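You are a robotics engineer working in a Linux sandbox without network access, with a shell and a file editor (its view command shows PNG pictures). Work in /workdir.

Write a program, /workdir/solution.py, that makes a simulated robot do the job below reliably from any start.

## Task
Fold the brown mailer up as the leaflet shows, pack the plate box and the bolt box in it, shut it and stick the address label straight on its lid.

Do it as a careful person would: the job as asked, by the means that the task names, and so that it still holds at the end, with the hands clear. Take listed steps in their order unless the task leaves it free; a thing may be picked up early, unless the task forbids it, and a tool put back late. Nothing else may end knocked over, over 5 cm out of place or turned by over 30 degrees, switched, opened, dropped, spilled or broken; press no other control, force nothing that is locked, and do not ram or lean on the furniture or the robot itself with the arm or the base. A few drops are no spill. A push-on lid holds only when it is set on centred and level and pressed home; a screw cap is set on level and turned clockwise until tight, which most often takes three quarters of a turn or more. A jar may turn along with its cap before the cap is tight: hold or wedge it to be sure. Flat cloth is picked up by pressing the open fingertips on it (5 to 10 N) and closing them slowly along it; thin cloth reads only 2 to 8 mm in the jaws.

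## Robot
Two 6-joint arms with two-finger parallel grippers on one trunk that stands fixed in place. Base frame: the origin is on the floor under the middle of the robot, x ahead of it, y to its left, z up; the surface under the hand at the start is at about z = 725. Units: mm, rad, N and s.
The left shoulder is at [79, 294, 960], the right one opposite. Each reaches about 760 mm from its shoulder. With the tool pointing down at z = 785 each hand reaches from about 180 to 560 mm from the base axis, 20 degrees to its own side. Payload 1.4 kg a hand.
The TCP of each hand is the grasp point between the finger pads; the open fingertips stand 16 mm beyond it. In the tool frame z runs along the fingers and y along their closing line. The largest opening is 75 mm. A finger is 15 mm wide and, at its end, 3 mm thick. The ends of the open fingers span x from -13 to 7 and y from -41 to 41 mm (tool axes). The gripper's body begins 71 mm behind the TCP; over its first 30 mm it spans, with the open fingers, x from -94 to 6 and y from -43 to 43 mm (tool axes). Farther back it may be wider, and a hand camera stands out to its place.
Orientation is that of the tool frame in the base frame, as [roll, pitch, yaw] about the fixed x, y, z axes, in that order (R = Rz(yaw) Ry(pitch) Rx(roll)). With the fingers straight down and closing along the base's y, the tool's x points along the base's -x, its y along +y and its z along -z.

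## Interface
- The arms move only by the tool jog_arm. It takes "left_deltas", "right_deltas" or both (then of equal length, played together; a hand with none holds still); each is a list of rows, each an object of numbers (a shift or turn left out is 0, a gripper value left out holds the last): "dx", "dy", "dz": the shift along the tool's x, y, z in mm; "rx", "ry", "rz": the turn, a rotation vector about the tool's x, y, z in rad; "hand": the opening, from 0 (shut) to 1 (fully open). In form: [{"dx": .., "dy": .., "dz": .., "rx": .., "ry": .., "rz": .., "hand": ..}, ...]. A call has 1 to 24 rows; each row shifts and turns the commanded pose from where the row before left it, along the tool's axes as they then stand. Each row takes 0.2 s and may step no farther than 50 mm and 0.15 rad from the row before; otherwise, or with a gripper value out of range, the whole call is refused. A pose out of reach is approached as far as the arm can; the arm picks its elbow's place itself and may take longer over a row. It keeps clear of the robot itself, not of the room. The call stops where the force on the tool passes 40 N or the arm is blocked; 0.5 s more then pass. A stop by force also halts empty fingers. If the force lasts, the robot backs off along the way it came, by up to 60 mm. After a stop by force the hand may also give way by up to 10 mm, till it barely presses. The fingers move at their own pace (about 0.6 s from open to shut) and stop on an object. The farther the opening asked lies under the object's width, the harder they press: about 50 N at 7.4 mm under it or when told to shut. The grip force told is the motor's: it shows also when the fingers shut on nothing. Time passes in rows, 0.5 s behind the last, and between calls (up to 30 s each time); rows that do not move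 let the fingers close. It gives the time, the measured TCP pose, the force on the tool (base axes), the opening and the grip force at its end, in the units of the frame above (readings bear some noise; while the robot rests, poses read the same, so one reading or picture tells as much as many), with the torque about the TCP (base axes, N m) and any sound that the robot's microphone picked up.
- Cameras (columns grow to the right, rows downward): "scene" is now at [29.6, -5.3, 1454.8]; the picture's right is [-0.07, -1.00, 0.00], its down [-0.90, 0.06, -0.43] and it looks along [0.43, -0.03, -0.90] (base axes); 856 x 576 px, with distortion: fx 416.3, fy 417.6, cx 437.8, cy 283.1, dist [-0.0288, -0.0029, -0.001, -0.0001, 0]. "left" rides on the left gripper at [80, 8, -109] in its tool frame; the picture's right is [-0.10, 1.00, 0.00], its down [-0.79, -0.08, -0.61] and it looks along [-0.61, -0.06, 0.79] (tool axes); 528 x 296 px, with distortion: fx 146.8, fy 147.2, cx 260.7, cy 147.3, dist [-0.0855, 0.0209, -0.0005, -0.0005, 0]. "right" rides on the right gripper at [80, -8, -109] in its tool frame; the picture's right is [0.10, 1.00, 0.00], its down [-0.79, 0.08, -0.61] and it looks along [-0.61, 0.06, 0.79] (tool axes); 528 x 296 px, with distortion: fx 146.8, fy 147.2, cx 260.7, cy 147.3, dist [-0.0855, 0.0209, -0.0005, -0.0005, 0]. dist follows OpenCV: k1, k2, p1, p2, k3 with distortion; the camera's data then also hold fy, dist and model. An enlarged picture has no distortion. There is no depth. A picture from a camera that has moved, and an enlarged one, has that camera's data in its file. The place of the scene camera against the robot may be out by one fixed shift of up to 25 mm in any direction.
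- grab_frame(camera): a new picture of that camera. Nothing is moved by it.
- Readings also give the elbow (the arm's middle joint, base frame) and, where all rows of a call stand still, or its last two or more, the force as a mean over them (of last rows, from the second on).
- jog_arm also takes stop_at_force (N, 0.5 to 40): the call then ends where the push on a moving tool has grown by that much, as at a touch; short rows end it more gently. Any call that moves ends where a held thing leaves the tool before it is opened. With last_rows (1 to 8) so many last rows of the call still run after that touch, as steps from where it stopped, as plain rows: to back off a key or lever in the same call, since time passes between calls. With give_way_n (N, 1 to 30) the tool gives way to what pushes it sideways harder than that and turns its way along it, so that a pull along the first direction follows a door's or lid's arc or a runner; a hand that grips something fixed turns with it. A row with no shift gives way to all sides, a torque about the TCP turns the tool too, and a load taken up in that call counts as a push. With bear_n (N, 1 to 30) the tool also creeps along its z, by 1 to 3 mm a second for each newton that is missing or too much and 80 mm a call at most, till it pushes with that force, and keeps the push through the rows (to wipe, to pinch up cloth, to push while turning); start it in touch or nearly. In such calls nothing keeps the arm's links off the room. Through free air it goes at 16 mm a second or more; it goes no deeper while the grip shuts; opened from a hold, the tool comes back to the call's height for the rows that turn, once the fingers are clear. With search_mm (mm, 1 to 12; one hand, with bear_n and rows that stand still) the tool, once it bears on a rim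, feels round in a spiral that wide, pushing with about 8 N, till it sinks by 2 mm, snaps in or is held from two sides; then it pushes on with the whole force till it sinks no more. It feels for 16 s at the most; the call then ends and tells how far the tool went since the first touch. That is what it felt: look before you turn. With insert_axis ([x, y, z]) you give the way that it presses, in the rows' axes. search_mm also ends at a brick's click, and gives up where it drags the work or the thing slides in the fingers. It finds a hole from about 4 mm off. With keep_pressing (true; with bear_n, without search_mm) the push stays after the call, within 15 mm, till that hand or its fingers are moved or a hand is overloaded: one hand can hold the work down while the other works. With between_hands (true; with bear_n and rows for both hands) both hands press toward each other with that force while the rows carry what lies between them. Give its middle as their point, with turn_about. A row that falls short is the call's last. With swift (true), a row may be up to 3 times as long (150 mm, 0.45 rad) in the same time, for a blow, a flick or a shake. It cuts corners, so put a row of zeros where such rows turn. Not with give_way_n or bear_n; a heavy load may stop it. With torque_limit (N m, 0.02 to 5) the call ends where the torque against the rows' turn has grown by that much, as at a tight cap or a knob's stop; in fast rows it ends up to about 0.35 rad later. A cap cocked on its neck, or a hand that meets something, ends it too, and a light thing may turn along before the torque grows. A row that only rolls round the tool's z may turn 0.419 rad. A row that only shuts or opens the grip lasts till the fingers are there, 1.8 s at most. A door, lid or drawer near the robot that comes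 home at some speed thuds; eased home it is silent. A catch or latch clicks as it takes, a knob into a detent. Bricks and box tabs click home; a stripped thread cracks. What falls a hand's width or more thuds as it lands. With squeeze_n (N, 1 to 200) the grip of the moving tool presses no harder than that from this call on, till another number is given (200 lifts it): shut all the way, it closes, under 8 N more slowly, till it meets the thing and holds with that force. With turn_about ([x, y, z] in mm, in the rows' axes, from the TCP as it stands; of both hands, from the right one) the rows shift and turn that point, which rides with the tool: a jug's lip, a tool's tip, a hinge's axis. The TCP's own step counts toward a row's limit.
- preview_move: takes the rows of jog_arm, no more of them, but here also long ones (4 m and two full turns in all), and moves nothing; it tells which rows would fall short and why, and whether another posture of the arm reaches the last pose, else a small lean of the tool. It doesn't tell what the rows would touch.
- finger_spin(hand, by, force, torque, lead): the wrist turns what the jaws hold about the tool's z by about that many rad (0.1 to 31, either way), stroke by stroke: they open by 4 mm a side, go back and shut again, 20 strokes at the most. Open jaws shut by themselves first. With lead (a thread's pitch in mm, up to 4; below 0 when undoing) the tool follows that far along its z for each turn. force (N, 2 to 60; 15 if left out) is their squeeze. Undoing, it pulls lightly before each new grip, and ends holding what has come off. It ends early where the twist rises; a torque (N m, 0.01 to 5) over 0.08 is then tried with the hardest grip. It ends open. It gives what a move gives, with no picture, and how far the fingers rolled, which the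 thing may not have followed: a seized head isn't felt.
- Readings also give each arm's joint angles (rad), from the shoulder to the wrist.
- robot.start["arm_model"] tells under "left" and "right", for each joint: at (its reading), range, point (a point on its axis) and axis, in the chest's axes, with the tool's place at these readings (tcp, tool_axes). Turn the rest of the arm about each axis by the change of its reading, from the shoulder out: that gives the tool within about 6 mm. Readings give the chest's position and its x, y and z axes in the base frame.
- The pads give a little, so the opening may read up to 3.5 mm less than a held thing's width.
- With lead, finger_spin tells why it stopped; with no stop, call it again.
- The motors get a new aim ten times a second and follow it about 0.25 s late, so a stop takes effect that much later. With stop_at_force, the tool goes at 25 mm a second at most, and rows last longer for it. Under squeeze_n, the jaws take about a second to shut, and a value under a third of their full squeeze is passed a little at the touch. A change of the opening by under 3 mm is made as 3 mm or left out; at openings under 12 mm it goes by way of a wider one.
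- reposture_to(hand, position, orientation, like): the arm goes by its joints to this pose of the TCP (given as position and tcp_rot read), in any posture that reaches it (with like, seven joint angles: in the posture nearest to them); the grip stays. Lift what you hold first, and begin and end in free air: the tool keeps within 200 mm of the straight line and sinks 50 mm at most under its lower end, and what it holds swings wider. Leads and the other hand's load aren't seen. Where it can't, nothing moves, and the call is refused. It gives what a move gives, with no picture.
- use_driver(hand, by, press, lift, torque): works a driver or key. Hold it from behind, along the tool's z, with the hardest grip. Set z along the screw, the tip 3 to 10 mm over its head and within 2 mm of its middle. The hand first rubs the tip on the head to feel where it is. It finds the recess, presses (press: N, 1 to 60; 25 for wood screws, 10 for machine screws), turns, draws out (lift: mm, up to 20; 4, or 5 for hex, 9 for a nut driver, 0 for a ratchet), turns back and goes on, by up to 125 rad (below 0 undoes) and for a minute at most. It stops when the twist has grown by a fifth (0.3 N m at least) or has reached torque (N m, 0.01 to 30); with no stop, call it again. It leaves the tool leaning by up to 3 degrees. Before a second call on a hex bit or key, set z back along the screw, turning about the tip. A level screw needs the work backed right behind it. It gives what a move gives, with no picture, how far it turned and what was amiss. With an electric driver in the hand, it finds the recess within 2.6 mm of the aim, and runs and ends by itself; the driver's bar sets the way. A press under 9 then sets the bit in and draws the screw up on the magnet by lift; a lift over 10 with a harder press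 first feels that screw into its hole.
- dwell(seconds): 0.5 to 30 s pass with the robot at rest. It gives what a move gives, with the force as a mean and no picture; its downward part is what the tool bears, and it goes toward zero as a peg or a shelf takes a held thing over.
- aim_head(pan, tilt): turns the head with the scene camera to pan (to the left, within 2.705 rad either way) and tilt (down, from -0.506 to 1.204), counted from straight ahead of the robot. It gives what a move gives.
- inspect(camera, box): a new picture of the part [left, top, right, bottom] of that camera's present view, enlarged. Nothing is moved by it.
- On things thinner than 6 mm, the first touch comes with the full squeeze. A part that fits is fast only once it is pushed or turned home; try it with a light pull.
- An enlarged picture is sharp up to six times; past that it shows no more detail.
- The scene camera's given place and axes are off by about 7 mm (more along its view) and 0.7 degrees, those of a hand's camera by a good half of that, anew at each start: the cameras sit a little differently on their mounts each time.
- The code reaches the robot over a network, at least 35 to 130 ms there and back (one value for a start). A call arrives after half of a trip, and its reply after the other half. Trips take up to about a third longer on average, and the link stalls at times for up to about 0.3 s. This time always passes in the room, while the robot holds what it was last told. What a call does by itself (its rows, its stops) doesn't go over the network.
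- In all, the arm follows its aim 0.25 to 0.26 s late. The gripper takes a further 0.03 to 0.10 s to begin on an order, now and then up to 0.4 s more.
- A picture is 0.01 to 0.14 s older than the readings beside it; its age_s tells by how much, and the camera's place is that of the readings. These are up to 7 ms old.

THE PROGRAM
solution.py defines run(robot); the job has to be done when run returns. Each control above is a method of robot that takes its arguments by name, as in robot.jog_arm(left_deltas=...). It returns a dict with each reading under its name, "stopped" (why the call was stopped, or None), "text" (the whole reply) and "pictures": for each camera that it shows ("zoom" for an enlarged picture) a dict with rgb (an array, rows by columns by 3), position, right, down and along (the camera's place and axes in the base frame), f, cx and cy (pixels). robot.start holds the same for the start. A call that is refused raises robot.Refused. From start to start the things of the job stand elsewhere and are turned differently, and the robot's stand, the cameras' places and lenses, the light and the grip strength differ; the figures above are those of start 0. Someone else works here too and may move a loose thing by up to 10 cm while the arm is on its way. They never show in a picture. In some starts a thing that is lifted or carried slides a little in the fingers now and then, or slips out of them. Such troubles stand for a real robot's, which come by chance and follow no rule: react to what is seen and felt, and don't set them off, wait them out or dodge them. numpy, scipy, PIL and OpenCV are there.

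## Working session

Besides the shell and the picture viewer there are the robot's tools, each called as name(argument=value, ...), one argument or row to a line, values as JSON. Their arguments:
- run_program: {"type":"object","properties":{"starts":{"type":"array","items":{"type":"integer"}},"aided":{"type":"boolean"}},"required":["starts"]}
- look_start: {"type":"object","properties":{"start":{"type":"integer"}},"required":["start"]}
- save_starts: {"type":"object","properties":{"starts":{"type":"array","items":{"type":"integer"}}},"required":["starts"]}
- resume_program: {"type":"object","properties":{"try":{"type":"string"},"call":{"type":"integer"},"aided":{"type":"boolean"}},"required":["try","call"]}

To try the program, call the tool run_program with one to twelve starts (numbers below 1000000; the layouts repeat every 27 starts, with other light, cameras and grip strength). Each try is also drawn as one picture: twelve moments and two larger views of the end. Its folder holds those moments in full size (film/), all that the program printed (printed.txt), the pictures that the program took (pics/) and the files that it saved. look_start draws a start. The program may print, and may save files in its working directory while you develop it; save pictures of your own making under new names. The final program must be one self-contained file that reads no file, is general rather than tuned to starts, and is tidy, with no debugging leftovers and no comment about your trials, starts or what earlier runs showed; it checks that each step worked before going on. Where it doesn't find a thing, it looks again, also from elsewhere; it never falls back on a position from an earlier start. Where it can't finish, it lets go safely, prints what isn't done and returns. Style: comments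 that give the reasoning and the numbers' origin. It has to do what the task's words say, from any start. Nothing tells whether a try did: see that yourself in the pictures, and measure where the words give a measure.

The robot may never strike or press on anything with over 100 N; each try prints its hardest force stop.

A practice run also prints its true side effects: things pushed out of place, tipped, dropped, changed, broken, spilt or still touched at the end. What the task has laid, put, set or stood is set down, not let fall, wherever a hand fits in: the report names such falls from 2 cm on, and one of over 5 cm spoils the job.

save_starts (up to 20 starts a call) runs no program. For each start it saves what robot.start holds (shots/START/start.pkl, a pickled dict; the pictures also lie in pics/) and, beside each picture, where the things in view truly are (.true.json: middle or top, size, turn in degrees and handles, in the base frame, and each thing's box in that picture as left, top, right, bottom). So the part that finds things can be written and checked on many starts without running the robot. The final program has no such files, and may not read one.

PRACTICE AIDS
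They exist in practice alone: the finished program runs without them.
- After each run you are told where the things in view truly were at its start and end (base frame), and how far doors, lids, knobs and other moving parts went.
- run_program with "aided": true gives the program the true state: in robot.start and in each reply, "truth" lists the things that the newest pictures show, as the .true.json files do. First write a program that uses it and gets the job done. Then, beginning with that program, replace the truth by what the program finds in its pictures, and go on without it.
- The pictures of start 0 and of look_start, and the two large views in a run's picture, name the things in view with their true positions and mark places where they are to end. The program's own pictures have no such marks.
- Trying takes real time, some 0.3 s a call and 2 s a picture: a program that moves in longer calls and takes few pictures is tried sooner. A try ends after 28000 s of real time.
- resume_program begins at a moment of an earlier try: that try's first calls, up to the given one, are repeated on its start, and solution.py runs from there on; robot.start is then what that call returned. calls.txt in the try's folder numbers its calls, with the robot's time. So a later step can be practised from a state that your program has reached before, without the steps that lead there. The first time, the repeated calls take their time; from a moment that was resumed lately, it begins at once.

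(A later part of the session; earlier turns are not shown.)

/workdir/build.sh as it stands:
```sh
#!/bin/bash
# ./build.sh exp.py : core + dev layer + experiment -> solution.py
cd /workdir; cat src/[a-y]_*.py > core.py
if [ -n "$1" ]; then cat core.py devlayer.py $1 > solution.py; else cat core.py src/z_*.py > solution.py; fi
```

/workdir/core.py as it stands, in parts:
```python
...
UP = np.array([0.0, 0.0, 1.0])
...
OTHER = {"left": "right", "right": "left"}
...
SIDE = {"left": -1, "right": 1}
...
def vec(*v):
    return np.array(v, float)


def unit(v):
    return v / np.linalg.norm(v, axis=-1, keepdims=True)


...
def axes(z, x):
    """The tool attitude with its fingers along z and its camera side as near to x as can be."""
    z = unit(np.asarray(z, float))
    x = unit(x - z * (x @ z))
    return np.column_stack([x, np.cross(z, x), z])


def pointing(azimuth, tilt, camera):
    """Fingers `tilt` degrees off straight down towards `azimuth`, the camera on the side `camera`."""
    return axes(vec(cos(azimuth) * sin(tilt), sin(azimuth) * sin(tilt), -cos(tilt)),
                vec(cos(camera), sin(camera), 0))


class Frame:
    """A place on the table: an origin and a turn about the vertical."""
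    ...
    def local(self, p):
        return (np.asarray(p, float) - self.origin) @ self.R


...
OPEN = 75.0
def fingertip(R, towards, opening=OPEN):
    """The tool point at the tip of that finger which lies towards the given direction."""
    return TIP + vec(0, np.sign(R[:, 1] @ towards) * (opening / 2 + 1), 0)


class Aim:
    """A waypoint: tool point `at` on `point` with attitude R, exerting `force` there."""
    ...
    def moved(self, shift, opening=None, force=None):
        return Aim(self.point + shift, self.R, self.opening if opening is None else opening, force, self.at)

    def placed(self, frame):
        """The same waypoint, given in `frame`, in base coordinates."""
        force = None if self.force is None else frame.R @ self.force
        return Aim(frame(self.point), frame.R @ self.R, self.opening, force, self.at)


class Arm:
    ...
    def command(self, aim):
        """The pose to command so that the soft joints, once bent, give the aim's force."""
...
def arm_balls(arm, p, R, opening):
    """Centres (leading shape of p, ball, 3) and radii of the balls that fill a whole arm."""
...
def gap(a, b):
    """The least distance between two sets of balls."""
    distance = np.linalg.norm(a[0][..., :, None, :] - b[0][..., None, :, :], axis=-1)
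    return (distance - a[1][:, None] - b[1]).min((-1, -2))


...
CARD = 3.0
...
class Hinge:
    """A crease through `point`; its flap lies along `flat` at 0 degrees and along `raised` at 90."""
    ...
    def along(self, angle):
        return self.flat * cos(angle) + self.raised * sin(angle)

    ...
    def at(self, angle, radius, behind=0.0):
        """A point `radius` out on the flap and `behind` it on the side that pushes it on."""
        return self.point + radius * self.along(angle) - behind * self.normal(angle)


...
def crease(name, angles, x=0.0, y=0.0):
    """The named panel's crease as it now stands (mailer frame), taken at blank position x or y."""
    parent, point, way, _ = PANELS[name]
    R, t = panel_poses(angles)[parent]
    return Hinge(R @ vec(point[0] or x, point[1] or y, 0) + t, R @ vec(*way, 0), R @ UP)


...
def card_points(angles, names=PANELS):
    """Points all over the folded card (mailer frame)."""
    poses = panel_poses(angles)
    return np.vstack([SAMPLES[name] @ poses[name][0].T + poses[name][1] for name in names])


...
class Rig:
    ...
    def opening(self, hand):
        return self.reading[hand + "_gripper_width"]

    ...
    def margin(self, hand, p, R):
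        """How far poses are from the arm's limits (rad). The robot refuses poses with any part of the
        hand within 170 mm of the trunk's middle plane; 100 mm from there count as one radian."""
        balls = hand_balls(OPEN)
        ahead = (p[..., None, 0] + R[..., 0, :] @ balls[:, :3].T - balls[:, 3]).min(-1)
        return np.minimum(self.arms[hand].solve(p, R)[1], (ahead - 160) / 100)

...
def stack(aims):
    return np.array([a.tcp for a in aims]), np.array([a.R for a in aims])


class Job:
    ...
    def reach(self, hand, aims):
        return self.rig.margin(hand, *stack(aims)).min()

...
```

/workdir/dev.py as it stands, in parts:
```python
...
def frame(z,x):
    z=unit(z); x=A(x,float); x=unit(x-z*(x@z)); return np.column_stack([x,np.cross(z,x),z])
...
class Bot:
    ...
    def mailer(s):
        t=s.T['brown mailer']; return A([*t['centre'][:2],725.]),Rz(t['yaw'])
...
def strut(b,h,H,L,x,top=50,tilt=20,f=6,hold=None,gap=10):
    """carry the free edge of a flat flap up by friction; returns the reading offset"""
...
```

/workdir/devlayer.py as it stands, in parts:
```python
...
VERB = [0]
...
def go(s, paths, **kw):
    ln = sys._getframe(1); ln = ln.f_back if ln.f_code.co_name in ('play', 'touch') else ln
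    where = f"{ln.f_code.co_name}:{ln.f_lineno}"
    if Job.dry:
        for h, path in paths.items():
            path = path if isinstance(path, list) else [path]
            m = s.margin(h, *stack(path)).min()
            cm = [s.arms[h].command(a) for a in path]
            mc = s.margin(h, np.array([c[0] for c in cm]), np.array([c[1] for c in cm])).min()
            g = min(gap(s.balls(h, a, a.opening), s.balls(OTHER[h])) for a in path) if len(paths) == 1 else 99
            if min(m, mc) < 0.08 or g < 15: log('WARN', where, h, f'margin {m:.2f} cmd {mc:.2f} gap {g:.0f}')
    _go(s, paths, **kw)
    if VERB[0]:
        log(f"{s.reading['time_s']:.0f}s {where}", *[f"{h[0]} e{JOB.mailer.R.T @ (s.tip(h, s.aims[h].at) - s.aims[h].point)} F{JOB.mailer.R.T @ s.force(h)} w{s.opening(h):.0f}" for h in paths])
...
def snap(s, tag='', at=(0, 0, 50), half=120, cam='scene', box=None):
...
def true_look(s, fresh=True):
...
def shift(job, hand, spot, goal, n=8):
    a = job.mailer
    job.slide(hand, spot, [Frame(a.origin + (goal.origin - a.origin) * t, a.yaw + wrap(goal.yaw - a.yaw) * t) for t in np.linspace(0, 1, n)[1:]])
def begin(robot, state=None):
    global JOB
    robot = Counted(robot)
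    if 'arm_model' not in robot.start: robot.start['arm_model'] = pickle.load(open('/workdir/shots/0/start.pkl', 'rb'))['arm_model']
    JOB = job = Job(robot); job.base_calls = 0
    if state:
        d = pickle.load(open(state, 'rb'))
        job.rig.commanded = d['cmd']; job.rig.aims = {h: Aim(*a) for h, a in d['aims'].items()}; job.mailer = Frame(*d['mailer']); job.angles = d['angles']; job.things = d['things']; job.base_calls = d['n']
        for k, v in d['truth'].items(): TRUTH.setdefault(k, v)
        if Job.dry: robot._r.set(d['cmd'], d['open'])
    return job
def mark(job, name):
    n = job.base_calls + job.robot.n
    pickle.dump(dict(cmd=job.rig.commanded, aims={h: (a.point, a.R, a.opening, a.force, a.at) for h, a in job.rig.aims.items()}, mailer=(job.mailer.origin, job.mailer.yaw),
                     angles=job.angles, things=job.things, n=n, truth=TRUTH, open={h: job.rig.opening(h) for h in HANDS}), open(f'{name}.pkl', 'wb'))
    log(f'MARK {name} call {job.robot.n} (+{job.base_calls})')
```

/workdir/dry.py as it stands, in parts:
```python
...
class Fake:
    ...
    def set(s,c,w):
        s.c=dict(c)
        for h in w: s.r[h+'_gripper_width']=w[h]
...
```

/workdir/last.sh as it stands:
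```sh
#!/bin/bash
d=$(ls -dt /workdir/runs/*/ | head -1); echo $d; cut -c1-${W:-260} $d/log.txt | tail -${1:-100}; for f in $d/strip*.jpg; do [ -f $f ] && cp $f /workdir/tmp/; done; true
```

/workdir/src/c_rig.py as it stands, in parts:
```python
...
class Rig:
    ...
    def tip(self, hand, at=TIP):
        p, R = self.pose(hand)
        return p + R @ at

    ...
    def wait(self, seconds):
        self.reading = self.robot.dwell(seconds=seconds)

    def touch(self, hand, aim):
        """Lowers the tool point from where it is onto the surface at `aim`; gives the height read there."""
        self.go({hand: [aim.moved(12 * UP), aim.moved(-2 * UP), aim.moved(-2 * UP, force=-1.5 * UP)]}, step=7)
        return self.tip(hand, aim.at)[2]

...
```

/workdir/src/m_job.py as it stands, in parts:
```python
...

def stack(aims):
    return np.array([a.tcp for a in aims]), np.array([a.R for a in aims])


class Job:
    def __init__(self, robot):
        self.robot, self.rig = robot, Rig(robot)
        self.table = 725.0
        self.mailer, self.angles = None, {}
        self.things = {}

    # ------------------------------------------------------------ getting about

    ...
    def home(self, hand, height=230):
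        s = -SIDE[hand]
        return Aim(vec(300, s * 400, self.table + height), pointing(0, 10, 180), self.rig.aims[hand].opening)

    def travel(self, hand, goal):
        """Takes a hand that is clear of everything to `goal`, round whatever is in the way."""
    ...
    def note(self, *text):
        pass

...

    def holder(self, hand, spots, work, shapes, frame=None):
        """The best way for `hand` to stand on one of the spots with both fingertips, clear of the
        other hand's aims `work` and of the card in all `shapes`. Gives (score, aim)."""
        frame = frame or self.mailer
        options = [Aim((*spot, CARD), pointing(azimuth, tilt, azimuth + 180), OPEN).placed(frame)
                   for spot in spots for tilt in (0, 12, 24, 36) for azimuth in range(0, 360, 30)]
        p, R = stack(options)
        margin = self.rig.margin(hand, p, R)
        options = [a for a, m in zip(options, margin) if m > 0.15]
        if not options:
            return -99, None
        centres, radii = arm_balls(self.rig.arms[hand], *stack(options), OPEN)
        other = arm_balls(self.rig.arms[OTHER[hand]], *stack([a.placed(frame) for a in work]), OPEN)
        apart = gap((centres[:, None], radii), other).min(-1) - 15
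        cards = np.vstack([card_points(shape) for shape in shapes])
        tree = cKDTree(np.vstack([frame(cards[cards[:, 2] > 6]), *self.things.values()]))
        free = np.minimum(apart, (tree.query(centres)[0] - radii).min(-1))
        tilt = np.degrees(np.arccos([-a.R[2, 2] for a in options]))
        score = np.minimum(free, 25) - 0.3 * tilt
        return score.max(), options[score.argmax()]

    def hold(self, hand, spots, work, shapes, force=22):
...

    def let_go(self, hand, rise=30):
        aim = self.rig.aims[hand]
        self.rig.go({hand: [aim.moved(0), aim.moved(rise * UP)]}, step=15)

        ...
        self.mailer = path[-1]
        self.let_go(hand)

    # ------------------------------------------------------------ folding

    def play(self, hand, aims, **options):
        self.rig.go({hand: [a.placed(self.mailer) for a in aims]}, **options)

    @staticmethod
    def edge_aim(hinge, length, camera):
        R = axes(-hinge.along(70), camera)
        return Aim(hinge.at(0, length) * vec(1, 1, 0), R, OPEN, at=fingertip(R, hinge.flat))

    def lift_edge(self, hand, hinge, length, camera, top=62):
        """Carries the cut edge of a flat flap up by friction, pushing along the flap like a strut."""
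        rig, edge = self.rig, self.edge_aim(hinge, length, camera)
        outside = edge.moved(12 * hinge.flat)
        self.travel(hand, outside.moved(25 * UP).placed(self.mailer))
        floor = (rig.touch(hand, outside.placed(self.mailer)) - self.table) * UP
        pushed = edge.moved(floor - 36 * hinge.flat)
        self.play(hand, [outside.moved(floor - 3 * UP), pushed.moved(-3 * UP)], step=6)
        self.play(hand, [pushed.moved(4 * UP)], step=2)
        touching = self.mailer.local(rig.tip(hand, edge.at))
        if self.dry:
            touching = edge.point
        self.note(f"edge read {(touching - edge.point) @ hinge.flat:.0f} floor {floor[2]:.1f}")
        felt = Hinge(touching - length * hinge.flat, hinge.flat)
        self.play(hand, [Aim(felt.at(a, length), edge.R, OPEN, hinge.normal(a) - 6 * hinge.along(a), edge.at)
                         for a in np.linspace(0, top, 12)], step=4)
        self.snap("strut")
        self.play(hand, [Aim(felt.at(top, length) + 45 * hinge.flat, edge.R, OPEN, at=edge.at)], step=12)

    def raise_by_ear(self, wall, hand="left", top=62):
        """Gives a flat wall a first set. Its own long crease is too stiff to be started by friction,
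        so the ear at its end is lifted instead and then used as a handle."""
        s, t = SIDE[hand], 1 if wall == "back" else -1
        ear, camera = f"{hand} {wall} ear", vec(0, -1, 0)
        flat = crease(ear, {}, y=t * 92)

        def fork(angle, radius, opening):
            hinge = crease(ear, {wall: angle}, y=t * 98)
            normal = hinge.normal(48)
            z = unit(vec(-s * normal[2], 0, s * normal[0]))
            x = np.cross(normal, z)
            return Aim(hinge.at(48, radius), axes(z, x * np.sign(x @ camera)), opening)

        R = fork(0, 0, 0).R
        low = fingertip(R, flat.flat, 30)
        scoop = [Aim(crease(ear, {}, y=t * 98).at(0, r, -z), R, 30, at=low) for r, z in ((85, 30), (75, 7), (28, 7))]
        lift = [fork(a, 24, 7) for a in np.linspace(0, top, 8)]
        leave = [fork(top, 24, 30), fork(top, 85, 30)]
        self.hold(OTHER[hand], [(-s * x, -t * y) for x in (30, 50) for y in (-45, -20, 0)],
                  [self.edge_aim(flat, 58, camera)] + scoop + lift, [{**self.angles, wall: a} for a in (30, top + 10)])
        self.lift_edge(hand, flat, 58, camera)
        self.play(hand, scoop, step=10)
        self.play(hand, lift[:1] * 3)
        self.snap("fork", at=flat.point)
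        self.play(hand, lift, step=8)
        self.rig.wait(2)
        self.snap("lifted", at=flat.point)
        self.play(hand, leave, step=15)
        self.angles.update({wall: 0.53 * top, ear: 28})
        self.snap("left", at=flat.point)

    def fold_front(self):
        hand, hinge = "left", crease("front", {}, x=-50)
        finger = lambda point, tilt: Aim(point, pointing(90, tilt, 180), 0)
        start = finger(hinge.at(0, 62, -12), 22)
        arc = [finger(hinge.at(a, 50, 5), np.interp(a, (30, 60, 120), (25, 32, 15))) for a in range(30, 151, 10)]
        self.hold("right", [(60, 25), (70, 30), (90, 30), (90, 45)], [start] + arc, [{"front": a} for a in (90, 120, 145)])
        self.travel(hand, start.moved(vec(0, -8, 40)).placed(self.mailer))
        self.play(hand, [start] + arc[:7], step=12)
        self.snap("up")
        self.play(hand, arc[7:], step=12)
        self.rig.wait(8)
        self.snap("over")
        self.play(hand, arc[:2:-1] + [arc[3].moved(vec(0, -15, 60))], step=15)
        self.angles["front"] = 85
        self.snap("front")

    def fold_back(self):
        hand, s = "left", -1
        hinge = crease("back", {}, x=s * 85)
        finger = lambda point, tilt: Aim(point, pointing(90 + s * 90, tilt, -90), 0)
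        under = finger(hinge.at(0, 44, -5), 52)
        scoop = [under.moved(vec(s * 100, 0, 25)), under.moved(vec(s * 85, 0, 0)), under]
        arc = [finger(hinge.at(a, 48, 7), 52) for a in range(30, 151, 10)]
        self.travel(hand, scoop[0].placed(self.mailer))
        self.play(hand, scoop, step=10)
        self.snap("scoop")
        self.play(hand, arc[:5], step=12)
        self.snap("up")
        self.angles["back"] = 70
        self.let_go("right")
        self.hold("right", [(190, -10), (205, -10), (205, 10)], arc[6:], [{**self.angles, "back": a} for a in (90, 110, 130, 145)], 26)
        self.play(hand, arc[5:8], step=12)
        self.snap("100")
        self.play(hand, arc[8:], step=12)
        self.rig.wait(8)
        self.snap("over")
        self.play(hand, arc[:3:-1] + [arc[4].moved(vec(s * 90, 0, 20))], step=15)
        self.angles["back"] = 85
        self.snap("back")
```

```bash
cd /workdir
python3 - <<'EOF'
s=open('src/m_job.py').read()
s=s[:s.index("    @staticmethod\n    def edge_aim")]+'''    @staticmethod
    def edge_aim(hinge, length):
        """Shut fingers upright at the cut edge of a flat flap, leaning a little away from the robot."""
        return Aim(hinge.at(0, length + 3) * vec(1, 1, 0), pointing(90, 4, -90), 0)

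    def lift_edge(self, hand, hinge, length, top=62):
        """Carries the cut edge of a flat flap up by friction, pushing along the flap like a strut."""
        rig, edge = self.rig, self.edge_aim(hinge, length)
        outside = edge.moved(10 * hinge.flat)
        self.travel(hand, outside.moved(25 * UP).placed(self.mailer))
        floor = (rig.touch(hand, outside.placed(self.mailer)) - self.table) * UP
        pushed = edge.moved(floor - 36 * hinge.flat)
        self.play(hand, [outside.moved(floor - 1.5 * UP), pushed.moved(-1.5 * UP)], step=7)
        self.play(hand, [pushed.moved(4 * UP)], step=2)
        touching = self.mailer.local(rig.tip(hand))
        if self.dry:
            touching = edge.point
        self.note(f"edge read {(touching - edge.point) @ hinge.flat:.0f} floor {floor[2]:.1f}")
        felt = Hinge(touching - length * hinge.flat, hinge.flat)
        self.play(hand, [Aim(felt.at(a, length), edge.R, 0, hinge.normal(a) - 6 * hinge.along(a))
                         for a in np.linspace(0, top, 12)], step=6)
        self.snap("strut", at=hinge.point)
        self.play(hand, [Aim(felt.at(top, length) + 50 * hinge.flat, edge.R, 0)], step=15)

    def raise_by_ear(self, wall, top, hand="left"):
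        """Gives a flat wall a first set. Its own long crease is too stiff to be started by friction,
        so the ear at its end is lifted instead and then used as a handle."""
        s, t = SIDE[hand], 1 if wall == "back" else -1
        ear, camera = f"{hand} {wall} ear", vec(0, -1, 0)
        flat, middle = crease(ear, {}, y=t * 88), crease(ear, {}, y=t * 104)

        def grip(angle, opening=0, force=0.0):
            hinge = crease(ear, {wall: angle}, y=t * 104)
            normal = hinge.normal(50)
            z = unit(vec(-s * normal[2], 0, s * normal[0]))
            x = np.cross(normal, z)
            return Aim(hinge.at(50, 22), axes(z, x * np.sign(x @ camera)), opening,
                       force * crease(wall, {}).normal(angle + 10))

        R = grip(0).R
        scoop = [Aim(middle.at(0, r, -z), R, 70, at=fingertip(R, flat.flat, 70)) for r, z in ((85, 35), (75, 8), (28, 8))]
        scoop += [grip(0, w).moved((w / 2 - 3) * middle.normal(50)) for w in (58, 46, 34, 22, 14)]
        lift = [grip(a, 0, np.interp(a, (0, 15, 60), (2, 6, 9))) for a in np.linspace(5, top, 8)]
        self.hold(OTHER[hand], [(-s * x, t * y) for x in (10, 25, 40) for y in (35, 20, 0)],
                  [self.edge_aim(flat, 58).moved(-50 * flat.flat)] + scoop + lift,
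                  [{**self.angles, wall: a} for a in (30, top + 10)], 26)
        self.lift_edge(hand, flat, 58)
        self.play(hand, scoop, step=12)
        self.play(hand, [grip(0)], squeeze_n=20)
        self.snap("pinch", at=flat.point)
        self.play(hand, lift, step=6)
        self.rig.wait(2)
        self.snap("lifted", at=flat.point)
        rest = grip(0.55 * top)
        self.play(hand, [rest], step=10)
        self.play(hand, [rest.moved(0, 30)], squeeze_n=200)
        self.play(hand, [rest.moved(-65 * rest.R[:, 2], 30)], step=20)
        self.angles.update({wall: 0.47 * top, ear: 33})
        self.snap("left", at=flat.point)

    def fold_front(self):
        hand, hinge = "left", crease("front", {}, x=-45)
        finger = lambda point, tilt, force=None: Aim(point, pointing(90, tilt, 180), 0, force)
        start = finger(hinge.at(0, 62, -12), 22)
        arc = [finger(hinge.at(a, 50, 4), np.interp(a, (30, 60, 120), (25, 32, 15)),
                      np.interp(a, (30, 60), (2, 8)) * hinge.normal(a)) for a in range(30, 151, 10)]
        self.hold("right", [(60, 25), (70, 30), (90, 30), (90, 45)], [start] + arc, [{"front": a} for a in (90, 120, 145)], 26)
        self.travel(hand, start.moved(vec(0, -8, 40)).placed(self.mailer))
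        self.play(hand, [start] + arc[:7], step=12)
        self.snap("up")
        self.play(hand, arc[7:], step=12)
        self.snap("over")
        self.rig.wait(8)
        self.snap("over")
        self.play(hand, [a.moved(0) for a in arc[:2:-1]] + [arc[3].moved(vec(0, -15, 60))], step=15)
        self.angles["front"] = 85
        self.snap("front")

    def fold_back(self):
        hand, s = "left", -1
        hinge = crease("back", {}, x=s * 70)
        finger = lambda point, azimuth, force=None: Aim(point, pointing(90 + s * (90 - azimuth), 52, -90), 0, force)
        under = finger(hinge.at(0, 95, -10), 15)
        scoop = [under.moved(vec(s * 130, 0, 25)), under.moved(vec(s * 110, 0, 0)), under]
        arc = [finger(hinge.at(a, 108, 6), np.interp(a, (20, 70), (15, 0)), 3.5 * hinge.normal(a)) for a in range(20, 156, 9)]
        self.let_go("right")
        self.hold("right", [(190, -10), (205, -10), (205, 10)], arc[6:], [{**self.angles, "back": a} for a in (90, 110, 130, 145)], 26)
        self.travel(hand, scoop[0].placed(self.mailer))
        self.play(hand, scoop, step=15)
        self.snap("scoop")
        self.play(hand, arc[:5], step=15)
        self.snap("up")
        self.play(hand, arc[5:10], step=15)
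        self.snap("100")
        self.play(hand, arc[10:], step=15)
        self.snap("over")
        self.rig.wait(8)
        self.snap("over")
        self.play(hand, [a.moved(0) for a in arc[:4:-1]] + [arc[5].moved(vec(s * 110, 0, 20))], step=25)
        self.angles["back"] = 85
        self.snap("back")
'''
open('src/m_job.py','w').write(s)
s=open('src/c_rig.py').read()
s=s.replace("[aim.moved(12 * UP), aim.moved(-2 * UP), aim.moved(-2 * UP, force=-1.5 * UP)]","[aim.moved(12 * UP), aim.moved(-2 * UP), aim.moved(-4 * UP, force=-3 * UP)]")
open('src/c_rig.py','w').write(s)
EOF
cat > exp.py <<'EOF'
def run(robot):
    job = begin(robot); true_look(job); VERB[0] = 1
    job.travel('right', job.home('right'))
    shift(job, 'left', (-40, 0), Frame(vec(418, 30, 725), -90))
    true_look(job); job.travel('left', job.home('left')); mark(job, 'slid')
    job.raise_by_ear('front', 68); job.let_go('right'); true_look(job); mark(job, 'front1')
    job.fold_front(); job.let_go('right'); true_look(job); mark(job, 'front')
    job.travel('left', job.home('left'))
    job.raise_by_ear('back', 55); true_look(job); mark(job, 'back1')
    job.fold_back(); job.let_go('right'); true_look(job); mark(job, 'back')
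EOF
./build.sh exp.py; python3 dry.py 10
```

```text
   holder right score 25 at [25. -0.  3.] z [  0.   0. -10.] x [-5. -9.  0.]
   holder right score -0 at [90. 45.  3.] z [  0.   0. -10.] x [ -0. -10.   0.]
   holder right score 18 at [25. -0.  3.] z [ 0.  4. -9.] x [-0. -9. -4.]
   holder right score 9 at [205. -10.   3.] z [  0.   0. -10.] x [-5. -9.  0.]
WARN fold_back:614 left margin 0.03 cmd 0.03 gap 224
dry ok 56 calls 161 s; cpu 1.5
```

run_program(
  starts=[10],
  aided=true,
)

```text
start 10: the program crashed; ended at 111 s after 50 calls; force stops 0; side effects: kit box is still touched; kit box left inner is still touched; picture: runs/041_start10/film.png
truly, at the start (base frame, mm): brown mailer middle [394.0, 21.0, 726.0], turned -90.0 degrees; plate box middle [336.0, 366.0, 735.0], turned -179.0 degrees; brown mailer inside top [398.0, 21.0, 728.0], turned -90.0 degrees; bolt box middle [536.0, 351.0, 734.0], turned 176.0 degrees; address label middle [570.0, -256.0, 800.0], turned -124.0 degrees; brown mailer left inner wall middle [394.0, 230.0, 726.0], turned to 0.0 degrees (shut 90.0, open 0.0); brown mailer left wall top middle [394.0, 196.0, 726.0], turned to 0.0 degrees (shut 90.0, open 0.0); brown mailer left outer wall middle [394.0, 161.0, 726.0], turned to 0.0 degrees (shut 90.0, open 0.0); brown mailer right front ear middle [302.0, -111.0, 726.0], turned to -0.0 degrees (shut 90.0, open 0.0); brown mailer front wall middle [301.0, 21.0, 726.0], turned to 0.0 degrees (shut 90.0, open 0.0); brown mailer left front ear middle [302.0, 153.0, 726.0], turned to -0.0 degrees (shut 90.0, open 0.0); brown mailer left back ear middle [486.0, 153.0, 726.0], turned to 0.0 degrees (shut 90.0, open 0.0); brown mailer right outer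 wall middle [394.0, -119.0, 726.0], turned to 0.0 degrees (shut 90.0, open 0.0); brown mailer right wall top middle [393.0, -154.0, 726.0], turned to 0.0 degrees (shut 90.0, open 0.0); brown mailer right inner wall middle [393.0, -188.0, 726.0], turned to 0.0 degrees (shut 90.0, open 0.0); brown mailer right back ear middle [485.0, -112.0, 726.0], turned to 0.0 degrees (shut 90.0, open 0.0)
truly, at the end (base frame, mm): brown mailer middle [440.0, 28.0, 726.0], turned -100.0 degrees; plate box middle [336.0, 366.0, 735.0], turned -179.0 degrees; brown mailer inside top [444.0, 27.0, 728.0], turned -100.0 degrees; bolt box middle [536.0, 351.0, 734.0], turned 176.0 degrees; address label middle [570.0, -256.0, 800.0], turned -124.0 degrees; brown mailer left wall top middle [472.0, 200.0, 727.0], turned to -0.2 degrees (shut 90.0, open 0.0); brown mailer left inner wall middle [478.0, 233.0, 727.0], turned to 0.1 degrees (shut 90.0, open 0.0); brown mailer left outer wall middle [466.0, 165.0, 727.0], turned to 0.0 degrees (shut 90.0, open 0.0); brown mailer left back ear middle [554.0, 141.0, 727.0], turned to 0.0 degrees (shut 90.0, open 0.0); brown mailer front wall middle [363.0, 42.0, 752.0], turned to 56.0 degrees (shut 90.0, open 0.0); brown mailer right outer wall middle [415.0, -110.0, 727.0], turned to 0.0 degrees (shut 90.0, open 0.0); brown mailer back wall middle [532.0, 11.0, 727.0], turned to 0.0 degrees (shut 90.0, open 0.0); brown mailer right front ear middle [339.0, -88.0, 752.0], turned to -0.1 degrees (shut 90.0, open 0.0); brown mailer right back ear middle [507.0, -119.0, 727.0], turned to 1.3 degrees (shut 90.0, open 0.0); brown mailer left front ear middle [397.0, 167.0, 758.0], turned to 26.3 degrees (shut 90.0, open 0.0); brown mailer right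 wall top middle [409.0, -144.0, 727.0], turned to 0.3 degrees (shut 90.0, open 0.0)
truly, parts that move: brown mailer left inner wall turns from 90 (shut) to 0 (open) degrees: 0 at the start, 0 to 0.1 on the way, 0.1 at the end; brown mailer left wall top turns from 90 (shut) to 0 (open) degrees: 0 at the start, -0.2 to 2.6 on the way, -0.2 at the end; brown mailer left outer wall turns from 90 (shut) to 0 (open) degrees: 0 at the start, -3.4 to 0 on the way, 0 at the end; brown mailer right front ear turns from 90 (shut) to 0 (open) degrees: -0 at the start, -0.1 to -0 on the way, -0.1 at the end; brown mailer front wall turns from 90 (shut) to 0 (open) degrees: 0 at the start, 0 to 100.7 on the way, 56 at the end; brown mailer left front ear turns from 90 (shut) to 0 (open) degrees: -0 at the start, -0 to 56.7 on the way, 26.3 at the end; brown mailer left back ear turns from 90 (shut) to 0 (open) degrees: 0 at the start, 0 to 0 on the way, 0 at the end; brown mailer right outer wall turns from 90 (shut) to 0 (open) degrees: 0 at the start, 0 to 0.8 on the way, 0 at the end
Traceback (most recent call last):
  File "solution.py", line 724, in run
    job.raise_by_ear('back', 55); true_look(job); mark(job, 'back1')
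    ~~~~~~~~~~~~~~~~^^^^^^^^^^^^
  File "solution.py", line 562, in raise_by_ear
    self.lift_edge(hand, flat, 58)
    ~~~~~~~~~~~~~~^^^^^^^^^^^^^^^^
  File "solution.py", line 525, in lift_edge
    self.travel(hand, outside.moved(25 * UP).placed(self.mailer))
    ~~~~~~~~~~~^^^^^^^^^^^^^^^^^^^^^^^^^^^^^^^^^^^^^^^^^^^^^^^^^^
  File "solution.py", line 456, in travel
    rig.go({hand: best[1]}, step=45, swing=0.145)
    ~~~~~~^^^^^^^^^^^^^^^^^^^^^^^^^^^^^^^^^^^^^^^
  File "solution.py", line 660, in go
    _go(s, paths, **kw)
    ~~~^^^^^^^^^^^^^^^^
  File "solution.py", line 366, in go
    raise Blocked(self.reading["stopped"] or "a pose is out of reach")
<run_path>.Blocked: a pose is out of reach
```

```bash
cd /workdir; ./last.sh | grep -vE "travel|slide|let_go"
```

```text
/workdir/runs/041_start10/
MARK slid call 9 (+0)
   holder right score 25 at [25. -0.  3.] z [  0.   0. -10.] x [-5. -9.  0.]
26s hold:488 r e[ 4. -0. -3.] F[-3.  2. 25.] w75
30s lift_edge:526 l e[1. 1. 4.] F[0. 1. 8.] w0
32s lift_edge:528 l e[-24.  -2.   1.] F[-5.  0.  2.] w0
34s lift_edge:529 l e[-23.  -2.  -3.] F[-4.  0. -1.] w0
   edge read -13 floor 0.3
37s lift_edge:535 l e[-4. -0. -2.] F[-5.  1.  4.] w0
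SNAP 0 37s strut: Lfe=57 | [415.0, 28.0, 726.0] yaw -90 tilt 0
39s lift_edge:538 l e[ 2. -1. -2.] F[ 1. -1.  1.] w0
43s raise_by_ear:563 l e[-1.  0.  0.] F[ 1. -0. -0.] w14
44s raise_by_ear:564 l e[4. 0. 4.] F[ 0. -0.  0.] w2
SNAP 1 44s pinch: Lfe=51 | [415.0, 28.0, 726.0] yaw -90 tilt 0
51s raise_by_ear:566 l e[ 1. 15. -1.] F[-3. -6. -5.] w6
SNAP 2 54s lifted: Lfe=56 front=51 | [421.0, 26.0, 727.0] yaw -93 tilt 0
56s raise_by_ear:570 l e[-2. 25.  4.] F[0. 2. 0.] w3
58s raise_by_ear:571 l e[-2.  6.  3.] F[-1.  0.  1.] w30
59s raise_by_ear:572 l e[ 0. -2. -2.] F[ 0.  1. -2.] w30
SNAP 3 59s left: Lfe=30 front=27 | [421.0, 25.0, 726.0] yaw -93 tilt 0
MARK front1 call 32 (+0)
   holder right score -0 at [90. 45.  3.] z [  0.   0. -10.] x [ -0. -10.   0.]
67s hold:488 r e[ 1. -1. -3.] F[ 1. -1. 26.] w75
78s fold_front:584 l e[-5. 14. 10.] F[-1. -6.  3.] w0
SNAP 4 78s up: Lfe=30 front=95 | [429.0, 27.0, 727.0] yaw -97 tilt 0
80s fold_front:586 l e[ -9. -20.  -7.] F[-1. -6.  3.] w0
SNAP 5 80s over: Lfe=29 Louter=-3 Ltop=2 front=100 | [440.0, 28.0, 728.0] yaw -100 tilt 1
SNAP 6 89s over: Lfe=26 Louter=-3 Ltop=3 front=101 | [440.0, 28.0, 728.0] yaw -100 tilt 1
92s fold_front:590 l e[-3. -1. -2.] F[ 0. -0. -1.] w0
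SNAP 7 92s front: Lfe=26 front=56 | [440.0, 28.0, 727.0] yaw -100 tilt 0
MARK front call 46 (+0)
   holder right score 21 at [40. -0.  3.] z [ -2.  -1. -10.] x [ 8.  5. -2.]
107s hold:488 r e[ 4. -2. -3.] F[ 0.  2. 25.] w75
111s left hand out of reach, approached as far as the arm can: row 17 (row 17: the arm can't take that pose from this posture; short by 9.0 mm and 0.0 rad)
```

```bash
cd /workdir
cat > tmp/t.py <<'EOF'
import pickle,sys
sys.path.insert(0,'/workdir')
from core import *
class Rb: start=pickle.load(open('/workdir/shots/10/start.pkl','rb'))
job=Job(Rb); job.mailer=Frame(vec(430,30,725),-90); rig=job.rig
np.set_printoptions(precision=1,suppress=True)
for x in (-25,-50,-80):
 for tilt,cam in ((0,180),(8,180),(8,165),(8,195)):
  h=crease('front',{},x=x)
  work=[Aim(h.at(a,60),pointing(cam-90,tilt,cam),0,5*h.normal(a)-12*h.along(a)).placed(job.mailer) for a in (0,25,50)]
  cm=[rig.arms['left'].command(a) for a in work]
  other=arm_balls(rig.arms['left'],np.array([c[0] for c in cm]+[a.tcp for a in work]),np.array([c[1] for c in cm]+[a.R for a in work]),0)
  out=[]
  for hx in (-20,0,20,40,60):
    O=[Aim((hx,50,3),pointing(az,t,c),75).placed(job.mailer) for t in(0,12,24) for az in range(0,360,30) for c in(az+180,az,az+90,az-90) if t==0 or c in(az,az+180)]
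    p,R=stack(O); m=rig.margin('right',p,R); ce,r=arm_balls(rig.arms['right'],p,R,75)
    g=np.where(m>.12,gap((ce[:,None],r),other).min(-1),-99); i=g.argmax(); out.append(f'{hx}:{g[i]:.0f}')
  print(x,tilt,cam,round(job.reach('left',work),2),out,job.mailer.R.T@O[i].R[:,2],job.mailer.R.T@O[i].R[:,0])
EOF
python3 tmp/t.py
```

```text
-25 0 180 0.78 ['-20:-33', '0:-30', '20:-0', '40:28', '60:28'] [-0.4 -0.2 -0.9] [-0.8 -0.5  0.4]
-25 8 180 0.78 ['-20:-32', '0:-24', '20:16', '40:48', '60:48'] [-0.4 -0.2 -0.9] [-0.8 -0.5  0.4]
-25 8 165 0.57 ['-20:-26', '0:-15', '20:28', '40:56', '60:62'] [-0.4 -0.2 -0.9] [-0.8 -0.5  0.4]
-25 8 195 0.81 ['-20:-28', '0:-28', '20:4', '40:34', '60:28'] [-0.4 -0.2 -0.9] [-0.8 -0.5  0.4]
-50 0 180 0.83 ['-20:-43', '0:-33', '20:10', '40:28', '60:27'] [-0.4 -0.2 -0.9] [-0.8 -0.5  0.4]
-50 8 180 0.78 ['-20:-24', '0:-12', '20:31', '40:49', '60:47'] [-0.4 -0.2 -0.9] [-0.8 -0.5  0.4]
-50 8 165 0.57 ['-20:-14', '0:1', '20:36', '40:62', '60:66'] [-0.4 -0.2 -0.9] [-0.8 -0.5  0.4]
-50 8 195 0.81 ['-20:-31', '0:-25', '20:23', '40:27', '60:27'] [-0.4 -0.2 -0.9] [-0.8 -0.5  0.4]
-80 0 180 0.87 ['-20:-27', '0:-11', '20:10', '40:27', '60:33'] [-0.4 -0.2 -0.9] [-0.8 -0.5  0.4]
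-80 8 180 0.78 ['-20:-9', '0:3', '20:31', '40:48', '60:53'] [-0.4 -0.2 -0.9] [-0.8 -0.5  0.4]
-80 8 165 0.57 ['-20:5', '0:17', '20:40', '40:69', '60:73'] [-0.4 -0.2 -0.9] [-0.8 -0.5  0.4]
-80 8 195 0.81 ['-20:-22', '0:-9', '20:18', '40:28', '60:36'] [-0.4 -0.2 -0.9] [-0.8 -0.5  0.4]
```

```bash
cd /workdir; python3 - <<'EOF'
s=open('src/m_job.py').read()
a=s.index("    def holder("); b=s.index("    def let_go(")
s=s[:a]+'''    def holder(self, hand, panel, cost, work, shapes):
        """The best way for `hand` to stand with both fingertips on the rectangle `panel`, clear of the
        other hand's aims `work` and of the card in all `shapes`; `cost` rates a spot in mm."""
        rig, (x0, x1, y0, y1) = self.rig, panel
        options = []
        for tilt in (0, 12, 24, 36):
            for azimuth in range(0, 360, 30):
                for camera in (azimuth, azimuth + 180) if tilt else (azimuth,):
                    R = pointing(azimuth, tilt, camera)
                    dx, dy = np.abs(R[:2, 1]) * 38 + 8
                    if x1 - x0 > 2 * dx and y1 - y0 > 2 * dy:
                        options += [Aim((x, y, CARD), R, OPEN) for x in np.arange(x0 + dx, x1 - dx, 18)
                                    for y in np.linspace(y0 + dy, y1 - dy, 4)]
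        price = np.array([0.1 * cost(*a.point[:2]) + 0.25 * np.degrees(np.arccos(-a.R[2, 2])) for a in options])
        options = [a.placed(self.mailer) for a in options]
        margin = rig.margin(hand, *stack(options))
        other = rig.arms[OTHER[hand]]
        poses = [pose for a in work for a in [a.placed(self.mailer)] for pose in ((a.tcp, a.R), other.command(a))]
        balls = arm_balls(other, *map(np.array, zip(*poses)), max(a.opening for a in work))
        worker = cKDTree(balls[0].reshape(-1, 3)), np.tile(balls[1], len(poses))
        cards = np.vstack([card_points(shape) for shape in shapes])
        tree = cKDTree(np.vstack([self.mailer(cards[cards[:, 2] > 6]), *self.things.values()]))
        best = -1e9, None
        for i in sorted(np.flatnonzero(margin > 0.15), key=lambda i: price[i]):
            if 20 - price[i] < best[0]:
                break
            centres, radii = rig.balls(hand, options[i], OPEN)
            distance, nearest = worker[0].query(centres, 12)
            apart = (distance - worker[1][nearest]).min(-1) - 15
            free = (np.minimum(apart, tree.query(centres)[0]) - radii).min()
            score = min(free, 20) + 3 * min(free, 0) - price[i]
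            if score > best[0]:
                best = score, options[i], free
        self.note(f"holder {hand} free {best[2]:.0f} at {self.mailer.local(best[1].point)} z {self.mailer.R.T @ best[1].R[:, 2] * 10} x {self.mailer.R.T @ best[1].R[:, 0] * 10}")
        return best[1]

    def hold(self, hand, panel, cost, work, shapes, force=26):
        aim = self.holder(hand, panel, cost, work, shapes)
        self.travel(hand, aim.moved(25 * UP))
        self.rig.go({hand: [aim.moved(8 * UP), aim, aim.moved(0, force=-force * UP)]}, step=10)
        self.holding = hand

'''+s[b:]
s=s.replace('''        aim = self.rig.aims[hand]
        self.rig.go({hand: [aim.moved(0), aim''','''        aim, self.holding = self.rig.aims[hand], None
        self.rig.go({hand: [aim.moved(0), aim''')
s=s.replace("self.things = {}\n","self.things = {}\n        self.holding = None\n")
s=s[:s.index("    def play(")]+'''    def play(self, hand, aims, **options):
        """Plays aims given in the mailer's frame. A hand that holds the card down leans against their push."""
        paths = {hand: [a.placed(self.mailer) for a in aims]}
        if self.holding == OTHER[hand]:
            stand = self.rig.aims[self.holding]
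            paths[self.holding] = [stand.moved(0, force=stand.force * UP - (0 if a.force is None else 0.7 * a.force * (1 - UP)))
                                   for a in paths[hand]]
        self.rig.go(paths, **options)

    @staticmethod
    def strut(track, R, push, lift):
        """Aims that carry a cut edge along `track`, a list of (hinge, angle, length), by friction."""
        return [Aim(hinge.at(angle, length + 3), R, 0, min(1, 0.3 + i / 4) * lift * hinge.normal(angle) - push * hinge.along(angle))
                for i, (hinge, angle, length) in enumerate(track)]

    def lift_edge(self, hand, aims, out):
        """Sets the shut fingers on the table beside a flat flap's edge, pushes against it and carries it
        up along `aims`. The push is what makes the friction, so it comes before the rise."""
        rig, edge = self.rig, aims[0].moved(-aims[0].point * UP)
        outside = edge.moved(9 * out)
        self.travel(hand, outside.moved(25 * UP).placed(self.mailer))
        floor = (rig.touch(hand, outside.placed(self.mailer)) - self.table) * UP
        push = aims[0].force * (1 - UP)
        self.play(hand, [outside.moved(floor - 1.5 * UP), edge.moved(floor - 1.5 * UP - 10 * out),
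                         edge.moved(floor - 2 * UP - 10 * out, force=push)], step=7)
        felt = (self.mailer.local(rig.tip(hand)) - edge.point) * (0 if self.dry else 1)
        self.note(f"edge read {felt}")
        self.snap("push", at=edge.point)
        for k in range(0, len(aims), 4):
            self.play(hand, [a.moved(felt, force=a.force) for a in aims[k:k + 4]], step=5)
            self.snap("strut", at=edge.point)
        self.play(hand, [aims[-1].moved(felt), aims[-1].moved(felt + 45 * out)], step=15)

    def fold_front(self):
        hand, hinge = "left", crease("front", {}, x=-30)
        lift = self.strut([(hinge, a, 62) for a in np.linspace(0, 62, 12)], pointing(90, 8, 180), 12, 5)
        finger = lambda point, tilt, force=None: Aim(point, pointing(90, tilt, 180), 0, force)
        start = finger(hinge.at(0, 66, -12), 22)
        arc = [finger(hinge.at(a, 50, 4), np.interp(a, (30, 60, 120), (25, 32, 15)),
                      np.interp(a, (30, 60), (2, 8)) * hinge.normal(a)) for a in range(30, 151, 10)]
        self.hold("right", BASE, lambda x, y: abs(x + 30), lift[::3], [{"front": 70}], 28)
        self.lift_edge(hand, lift, hinge.flat)
        self.snap("left")
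        self.play(hand, [start] + arc[:5], step=12)
        self.snap("up")
        self.play(hand, [arc[3].moved(0), arc[1].moved(0)], step=12)
        self.let_go("right")
        self.angles["front"] = 40
        self.hold("right", (0, 170, -56, 56), lambda x, y: abs(x + 30), arc[4::2], [{"front": a} for a in (90, 120, 145)])
        self.play(hand, arc[2:9], step=12)
        self.snap("110")
        self.play(hand, arc[9:], step=12)
        self.snap("over")
        self.rig.wait(8)
        self.snap("over")
        self.play(hand, [a.moved(0) for a in arc[:2:-1]] + [arc[3].moved(vec(0, -15, 60))], step=15)
        self.angles["front"] = 85
        self.snap("front")

    def fold_back(self):
        hand, s = "left", -1
        track = [(crease("left wing", {"back": a}, y=196), np.interp(a, (0, 8, 40), (0, 10, 18)), 54.5) for a in np.linspace(0, 44, 12)]
        lift = self.strut(track, pointing(90, 12, -90), 7, 2.5)
        self.hold("right", BASE, lambda x, y: abs(x - 30) - 2 * y, lift[::3], [{**self.angles, "back": 50}], 28)
        self.lift_edge(hand, lift, vec(s, 0, 0))
        self.angles["back"] = 20
        self.snap("left", at=(0, 100, 50))
        hinge = crease("back", {}, x=s * 70)
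        finger = lambda point, azimuth, force=None: Aim(point, pointing(90 + s * (90 - azimuth), 52, -90), 0, force)
        under = finger(hinge.at(0, 105, -10), 15)
        scoop = [under.moved(vec(s * 130, 0, 25)), under.moved(vec(s * 110, 0, 0)), under]
        arc = [finger(hinge.at(a, 108, 6), np.interp(a, (20, 70), (15, 0)), 3.5 * hinge.normal(a)) for a in range(20, 156, 9)]
        self.let_go("right")
        self.hold("right", (112, 240, -56, 56), lambda x, y: x, arc[6::2], [{**self.angles, "back": a} for a in (90, 110, 130, 145)])
        self.travel(hand, scoop[0].placed(self.mailer))
        self.play(hand, scoop, step=15)
        self.snap("scoop")
        self.play(hand, arc[:5], step=15)
        self.snap("up")
        self.play(hand, arc[5:10], step=15)
        self.snap("100")
        self.play(hand, arc[10:], step=15)
        self.snap("over")
        self.rig.wait(8)
        self.snap("over")
        self.play(hand, [a.moved(0) for a in arc[:4:-1]] + [arc[5].moved(vec(s * 110, 0, 20))], step=25)
        self.angles["back"] = 85
        self.snap("back")
'''
s=s.replace("def stack(aims):","BASE = (-100, 104, -58, 58)\n\n\ndef stack(aims):")
open('src/m_job.py','w').write(s)
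s=open('devlayer.py').read()
s=s.replace("g = min(gap(s.balls(h, a, a.opening), s.balls(OTHER[h])) for a in path) if len(paths) == 1 else 99","g = min(gap(arm_balls(s.arms[h], *c, a.opening or 0), arm_balls(s.arms[OTHER[h]], *s.commanded[OTHER[h]], s.opening(OTHER[h]))) for a, c in zip(path, cm)) if h == list(paths)[0] else 99")
s=s.replace("job.base_calls = d['n']","job.base_calls = d['n']; job.holding = d.get('holding')").replace("n=n, truth","n=n, holding=job.holding, truth")
open('devlayer.py','w').write(s)
EOF
cat > exp.py <<'EOF'
def run(robot):
    job = begin(robot); true_look(job); VERB[0] = 1
    job.travel('right', job.home('right'))
    shift(job, 'left', (-40, 0), Frame(vec(434, 30, 725), -90))
    true_look(job); job.travel('left', job.home('left')); mark(job, 'slid')
    job.fold_front(); job.let_go('right'); true_look(job); mark(job, 'front')
    job.travel('left', job.home('left'))
    shift(job, 'right', (40, 10), Frame(vec(360, 30, 725), -90)); true_look(job); mark(job, 'slid2')
    job.fold_back(); job.let_go('right'); true_look(job); mark(job, 'back')
EOF
./build.sh exp.py; python3 dry.py 10
```

```text
   holder right free 21 at [-1. 17.  3.] z [-5. -3. -8.] x [-7. -4.  6.]
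WARN lift_edge:555 left margin 0.68 cmd 0.68 gap 11
WARN lift_edge:561 left margin 0.77 cmd 1.08 gap 6
   holder right free 6 at [118.  48.   3.] z [  0.   0. -10.] x [ -0. -10.   0.]
   holder right free 17 at [36. 50.  3.] z [ 0.  4. -9.] x [-0. -9. -4.]
   holder right free 18 at [211.  -5.   3.] z [ -2.  -1. -10.] x [-8. -5.  2.]
dry ok 50 calls 195 s; cpu 1.4
```

```bash
cd /workdir; sed -i 's/apart = (distance - worker\[1\]\[nearest\]).min(-1) - 15/apart = (distance - worker[1][nearest]).min(-1) - 22/; s/0.25 \* np.degrees(np.arccos(-a.R/0.35 * np.degrees(np.arccos(-a.R/' src/m_job.py; ./build.sh exp.py; python3 dry.py 10
```

```text
   holder right free 14 at [-1. 17.  3.] z [-5. -3. -8.] x [-7. -4.  6.]
WARN lift_edge:555 left margin 0.68 cmd 0.68 gap 11
WARN lift_edge:561 left margin 0.77 cmd 1.08 gap 6
   holder right free -1 at [118.  48.   3.] z [  0.   0. -10.] x [ -0. -10.   0.]
   holder right free 28 at [36. 17.  3.] z [  0.   2. -10.] x [ -0. -10.  -2.]
   holder right free 18 at [211.  -5.   3.] z [ -2.  -1. -10.] x [-8. -5.  2.]
dry ok 50 calls 193 s; cpu 1.4
```

```bash
cd /workdir; python3 - <<'EOF'
s=open('src/m_job.py').read()
s=s.replace("""            distance, nearest = worker[0].query(centres, 12)
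            apart = (distance - worker[1][nearest]).min(-1) - 22
""","""            pressed = rig.arms[hand].command(options[i].moved(0, force=-28 * UP))
            distance, nearest = worker[0].query([centres, arm_balls(rig.arms[hand], *pressed, OPEN)[0]], 12)
            apart = (distance - worker[1][nearest]).min((0, 2)) - 15
""")
open('src/m_job.py','w').write(s)
EOF
./build.sh exp.py; python3 dry.py 10
```

```text
   holder right free 20 at [35. 17.  3.] z [-5. -3. -8.] x [-7. -4.  6.]
   holder right free 6 at [118.  48.   3.] z [  0.   0. -10.] x [ -0. -10.   0.]
   holder right free 28 at [36. 17.  3.] z [  0.   2. -10.] x [ -0. -10.  -2.]
   holder right free 18 at [211.  -5.   3.] z [ -2.  -1. -10.] x [-8. -5.  2.]
dry ok 50 calls 192 s; cpu 2.7
```

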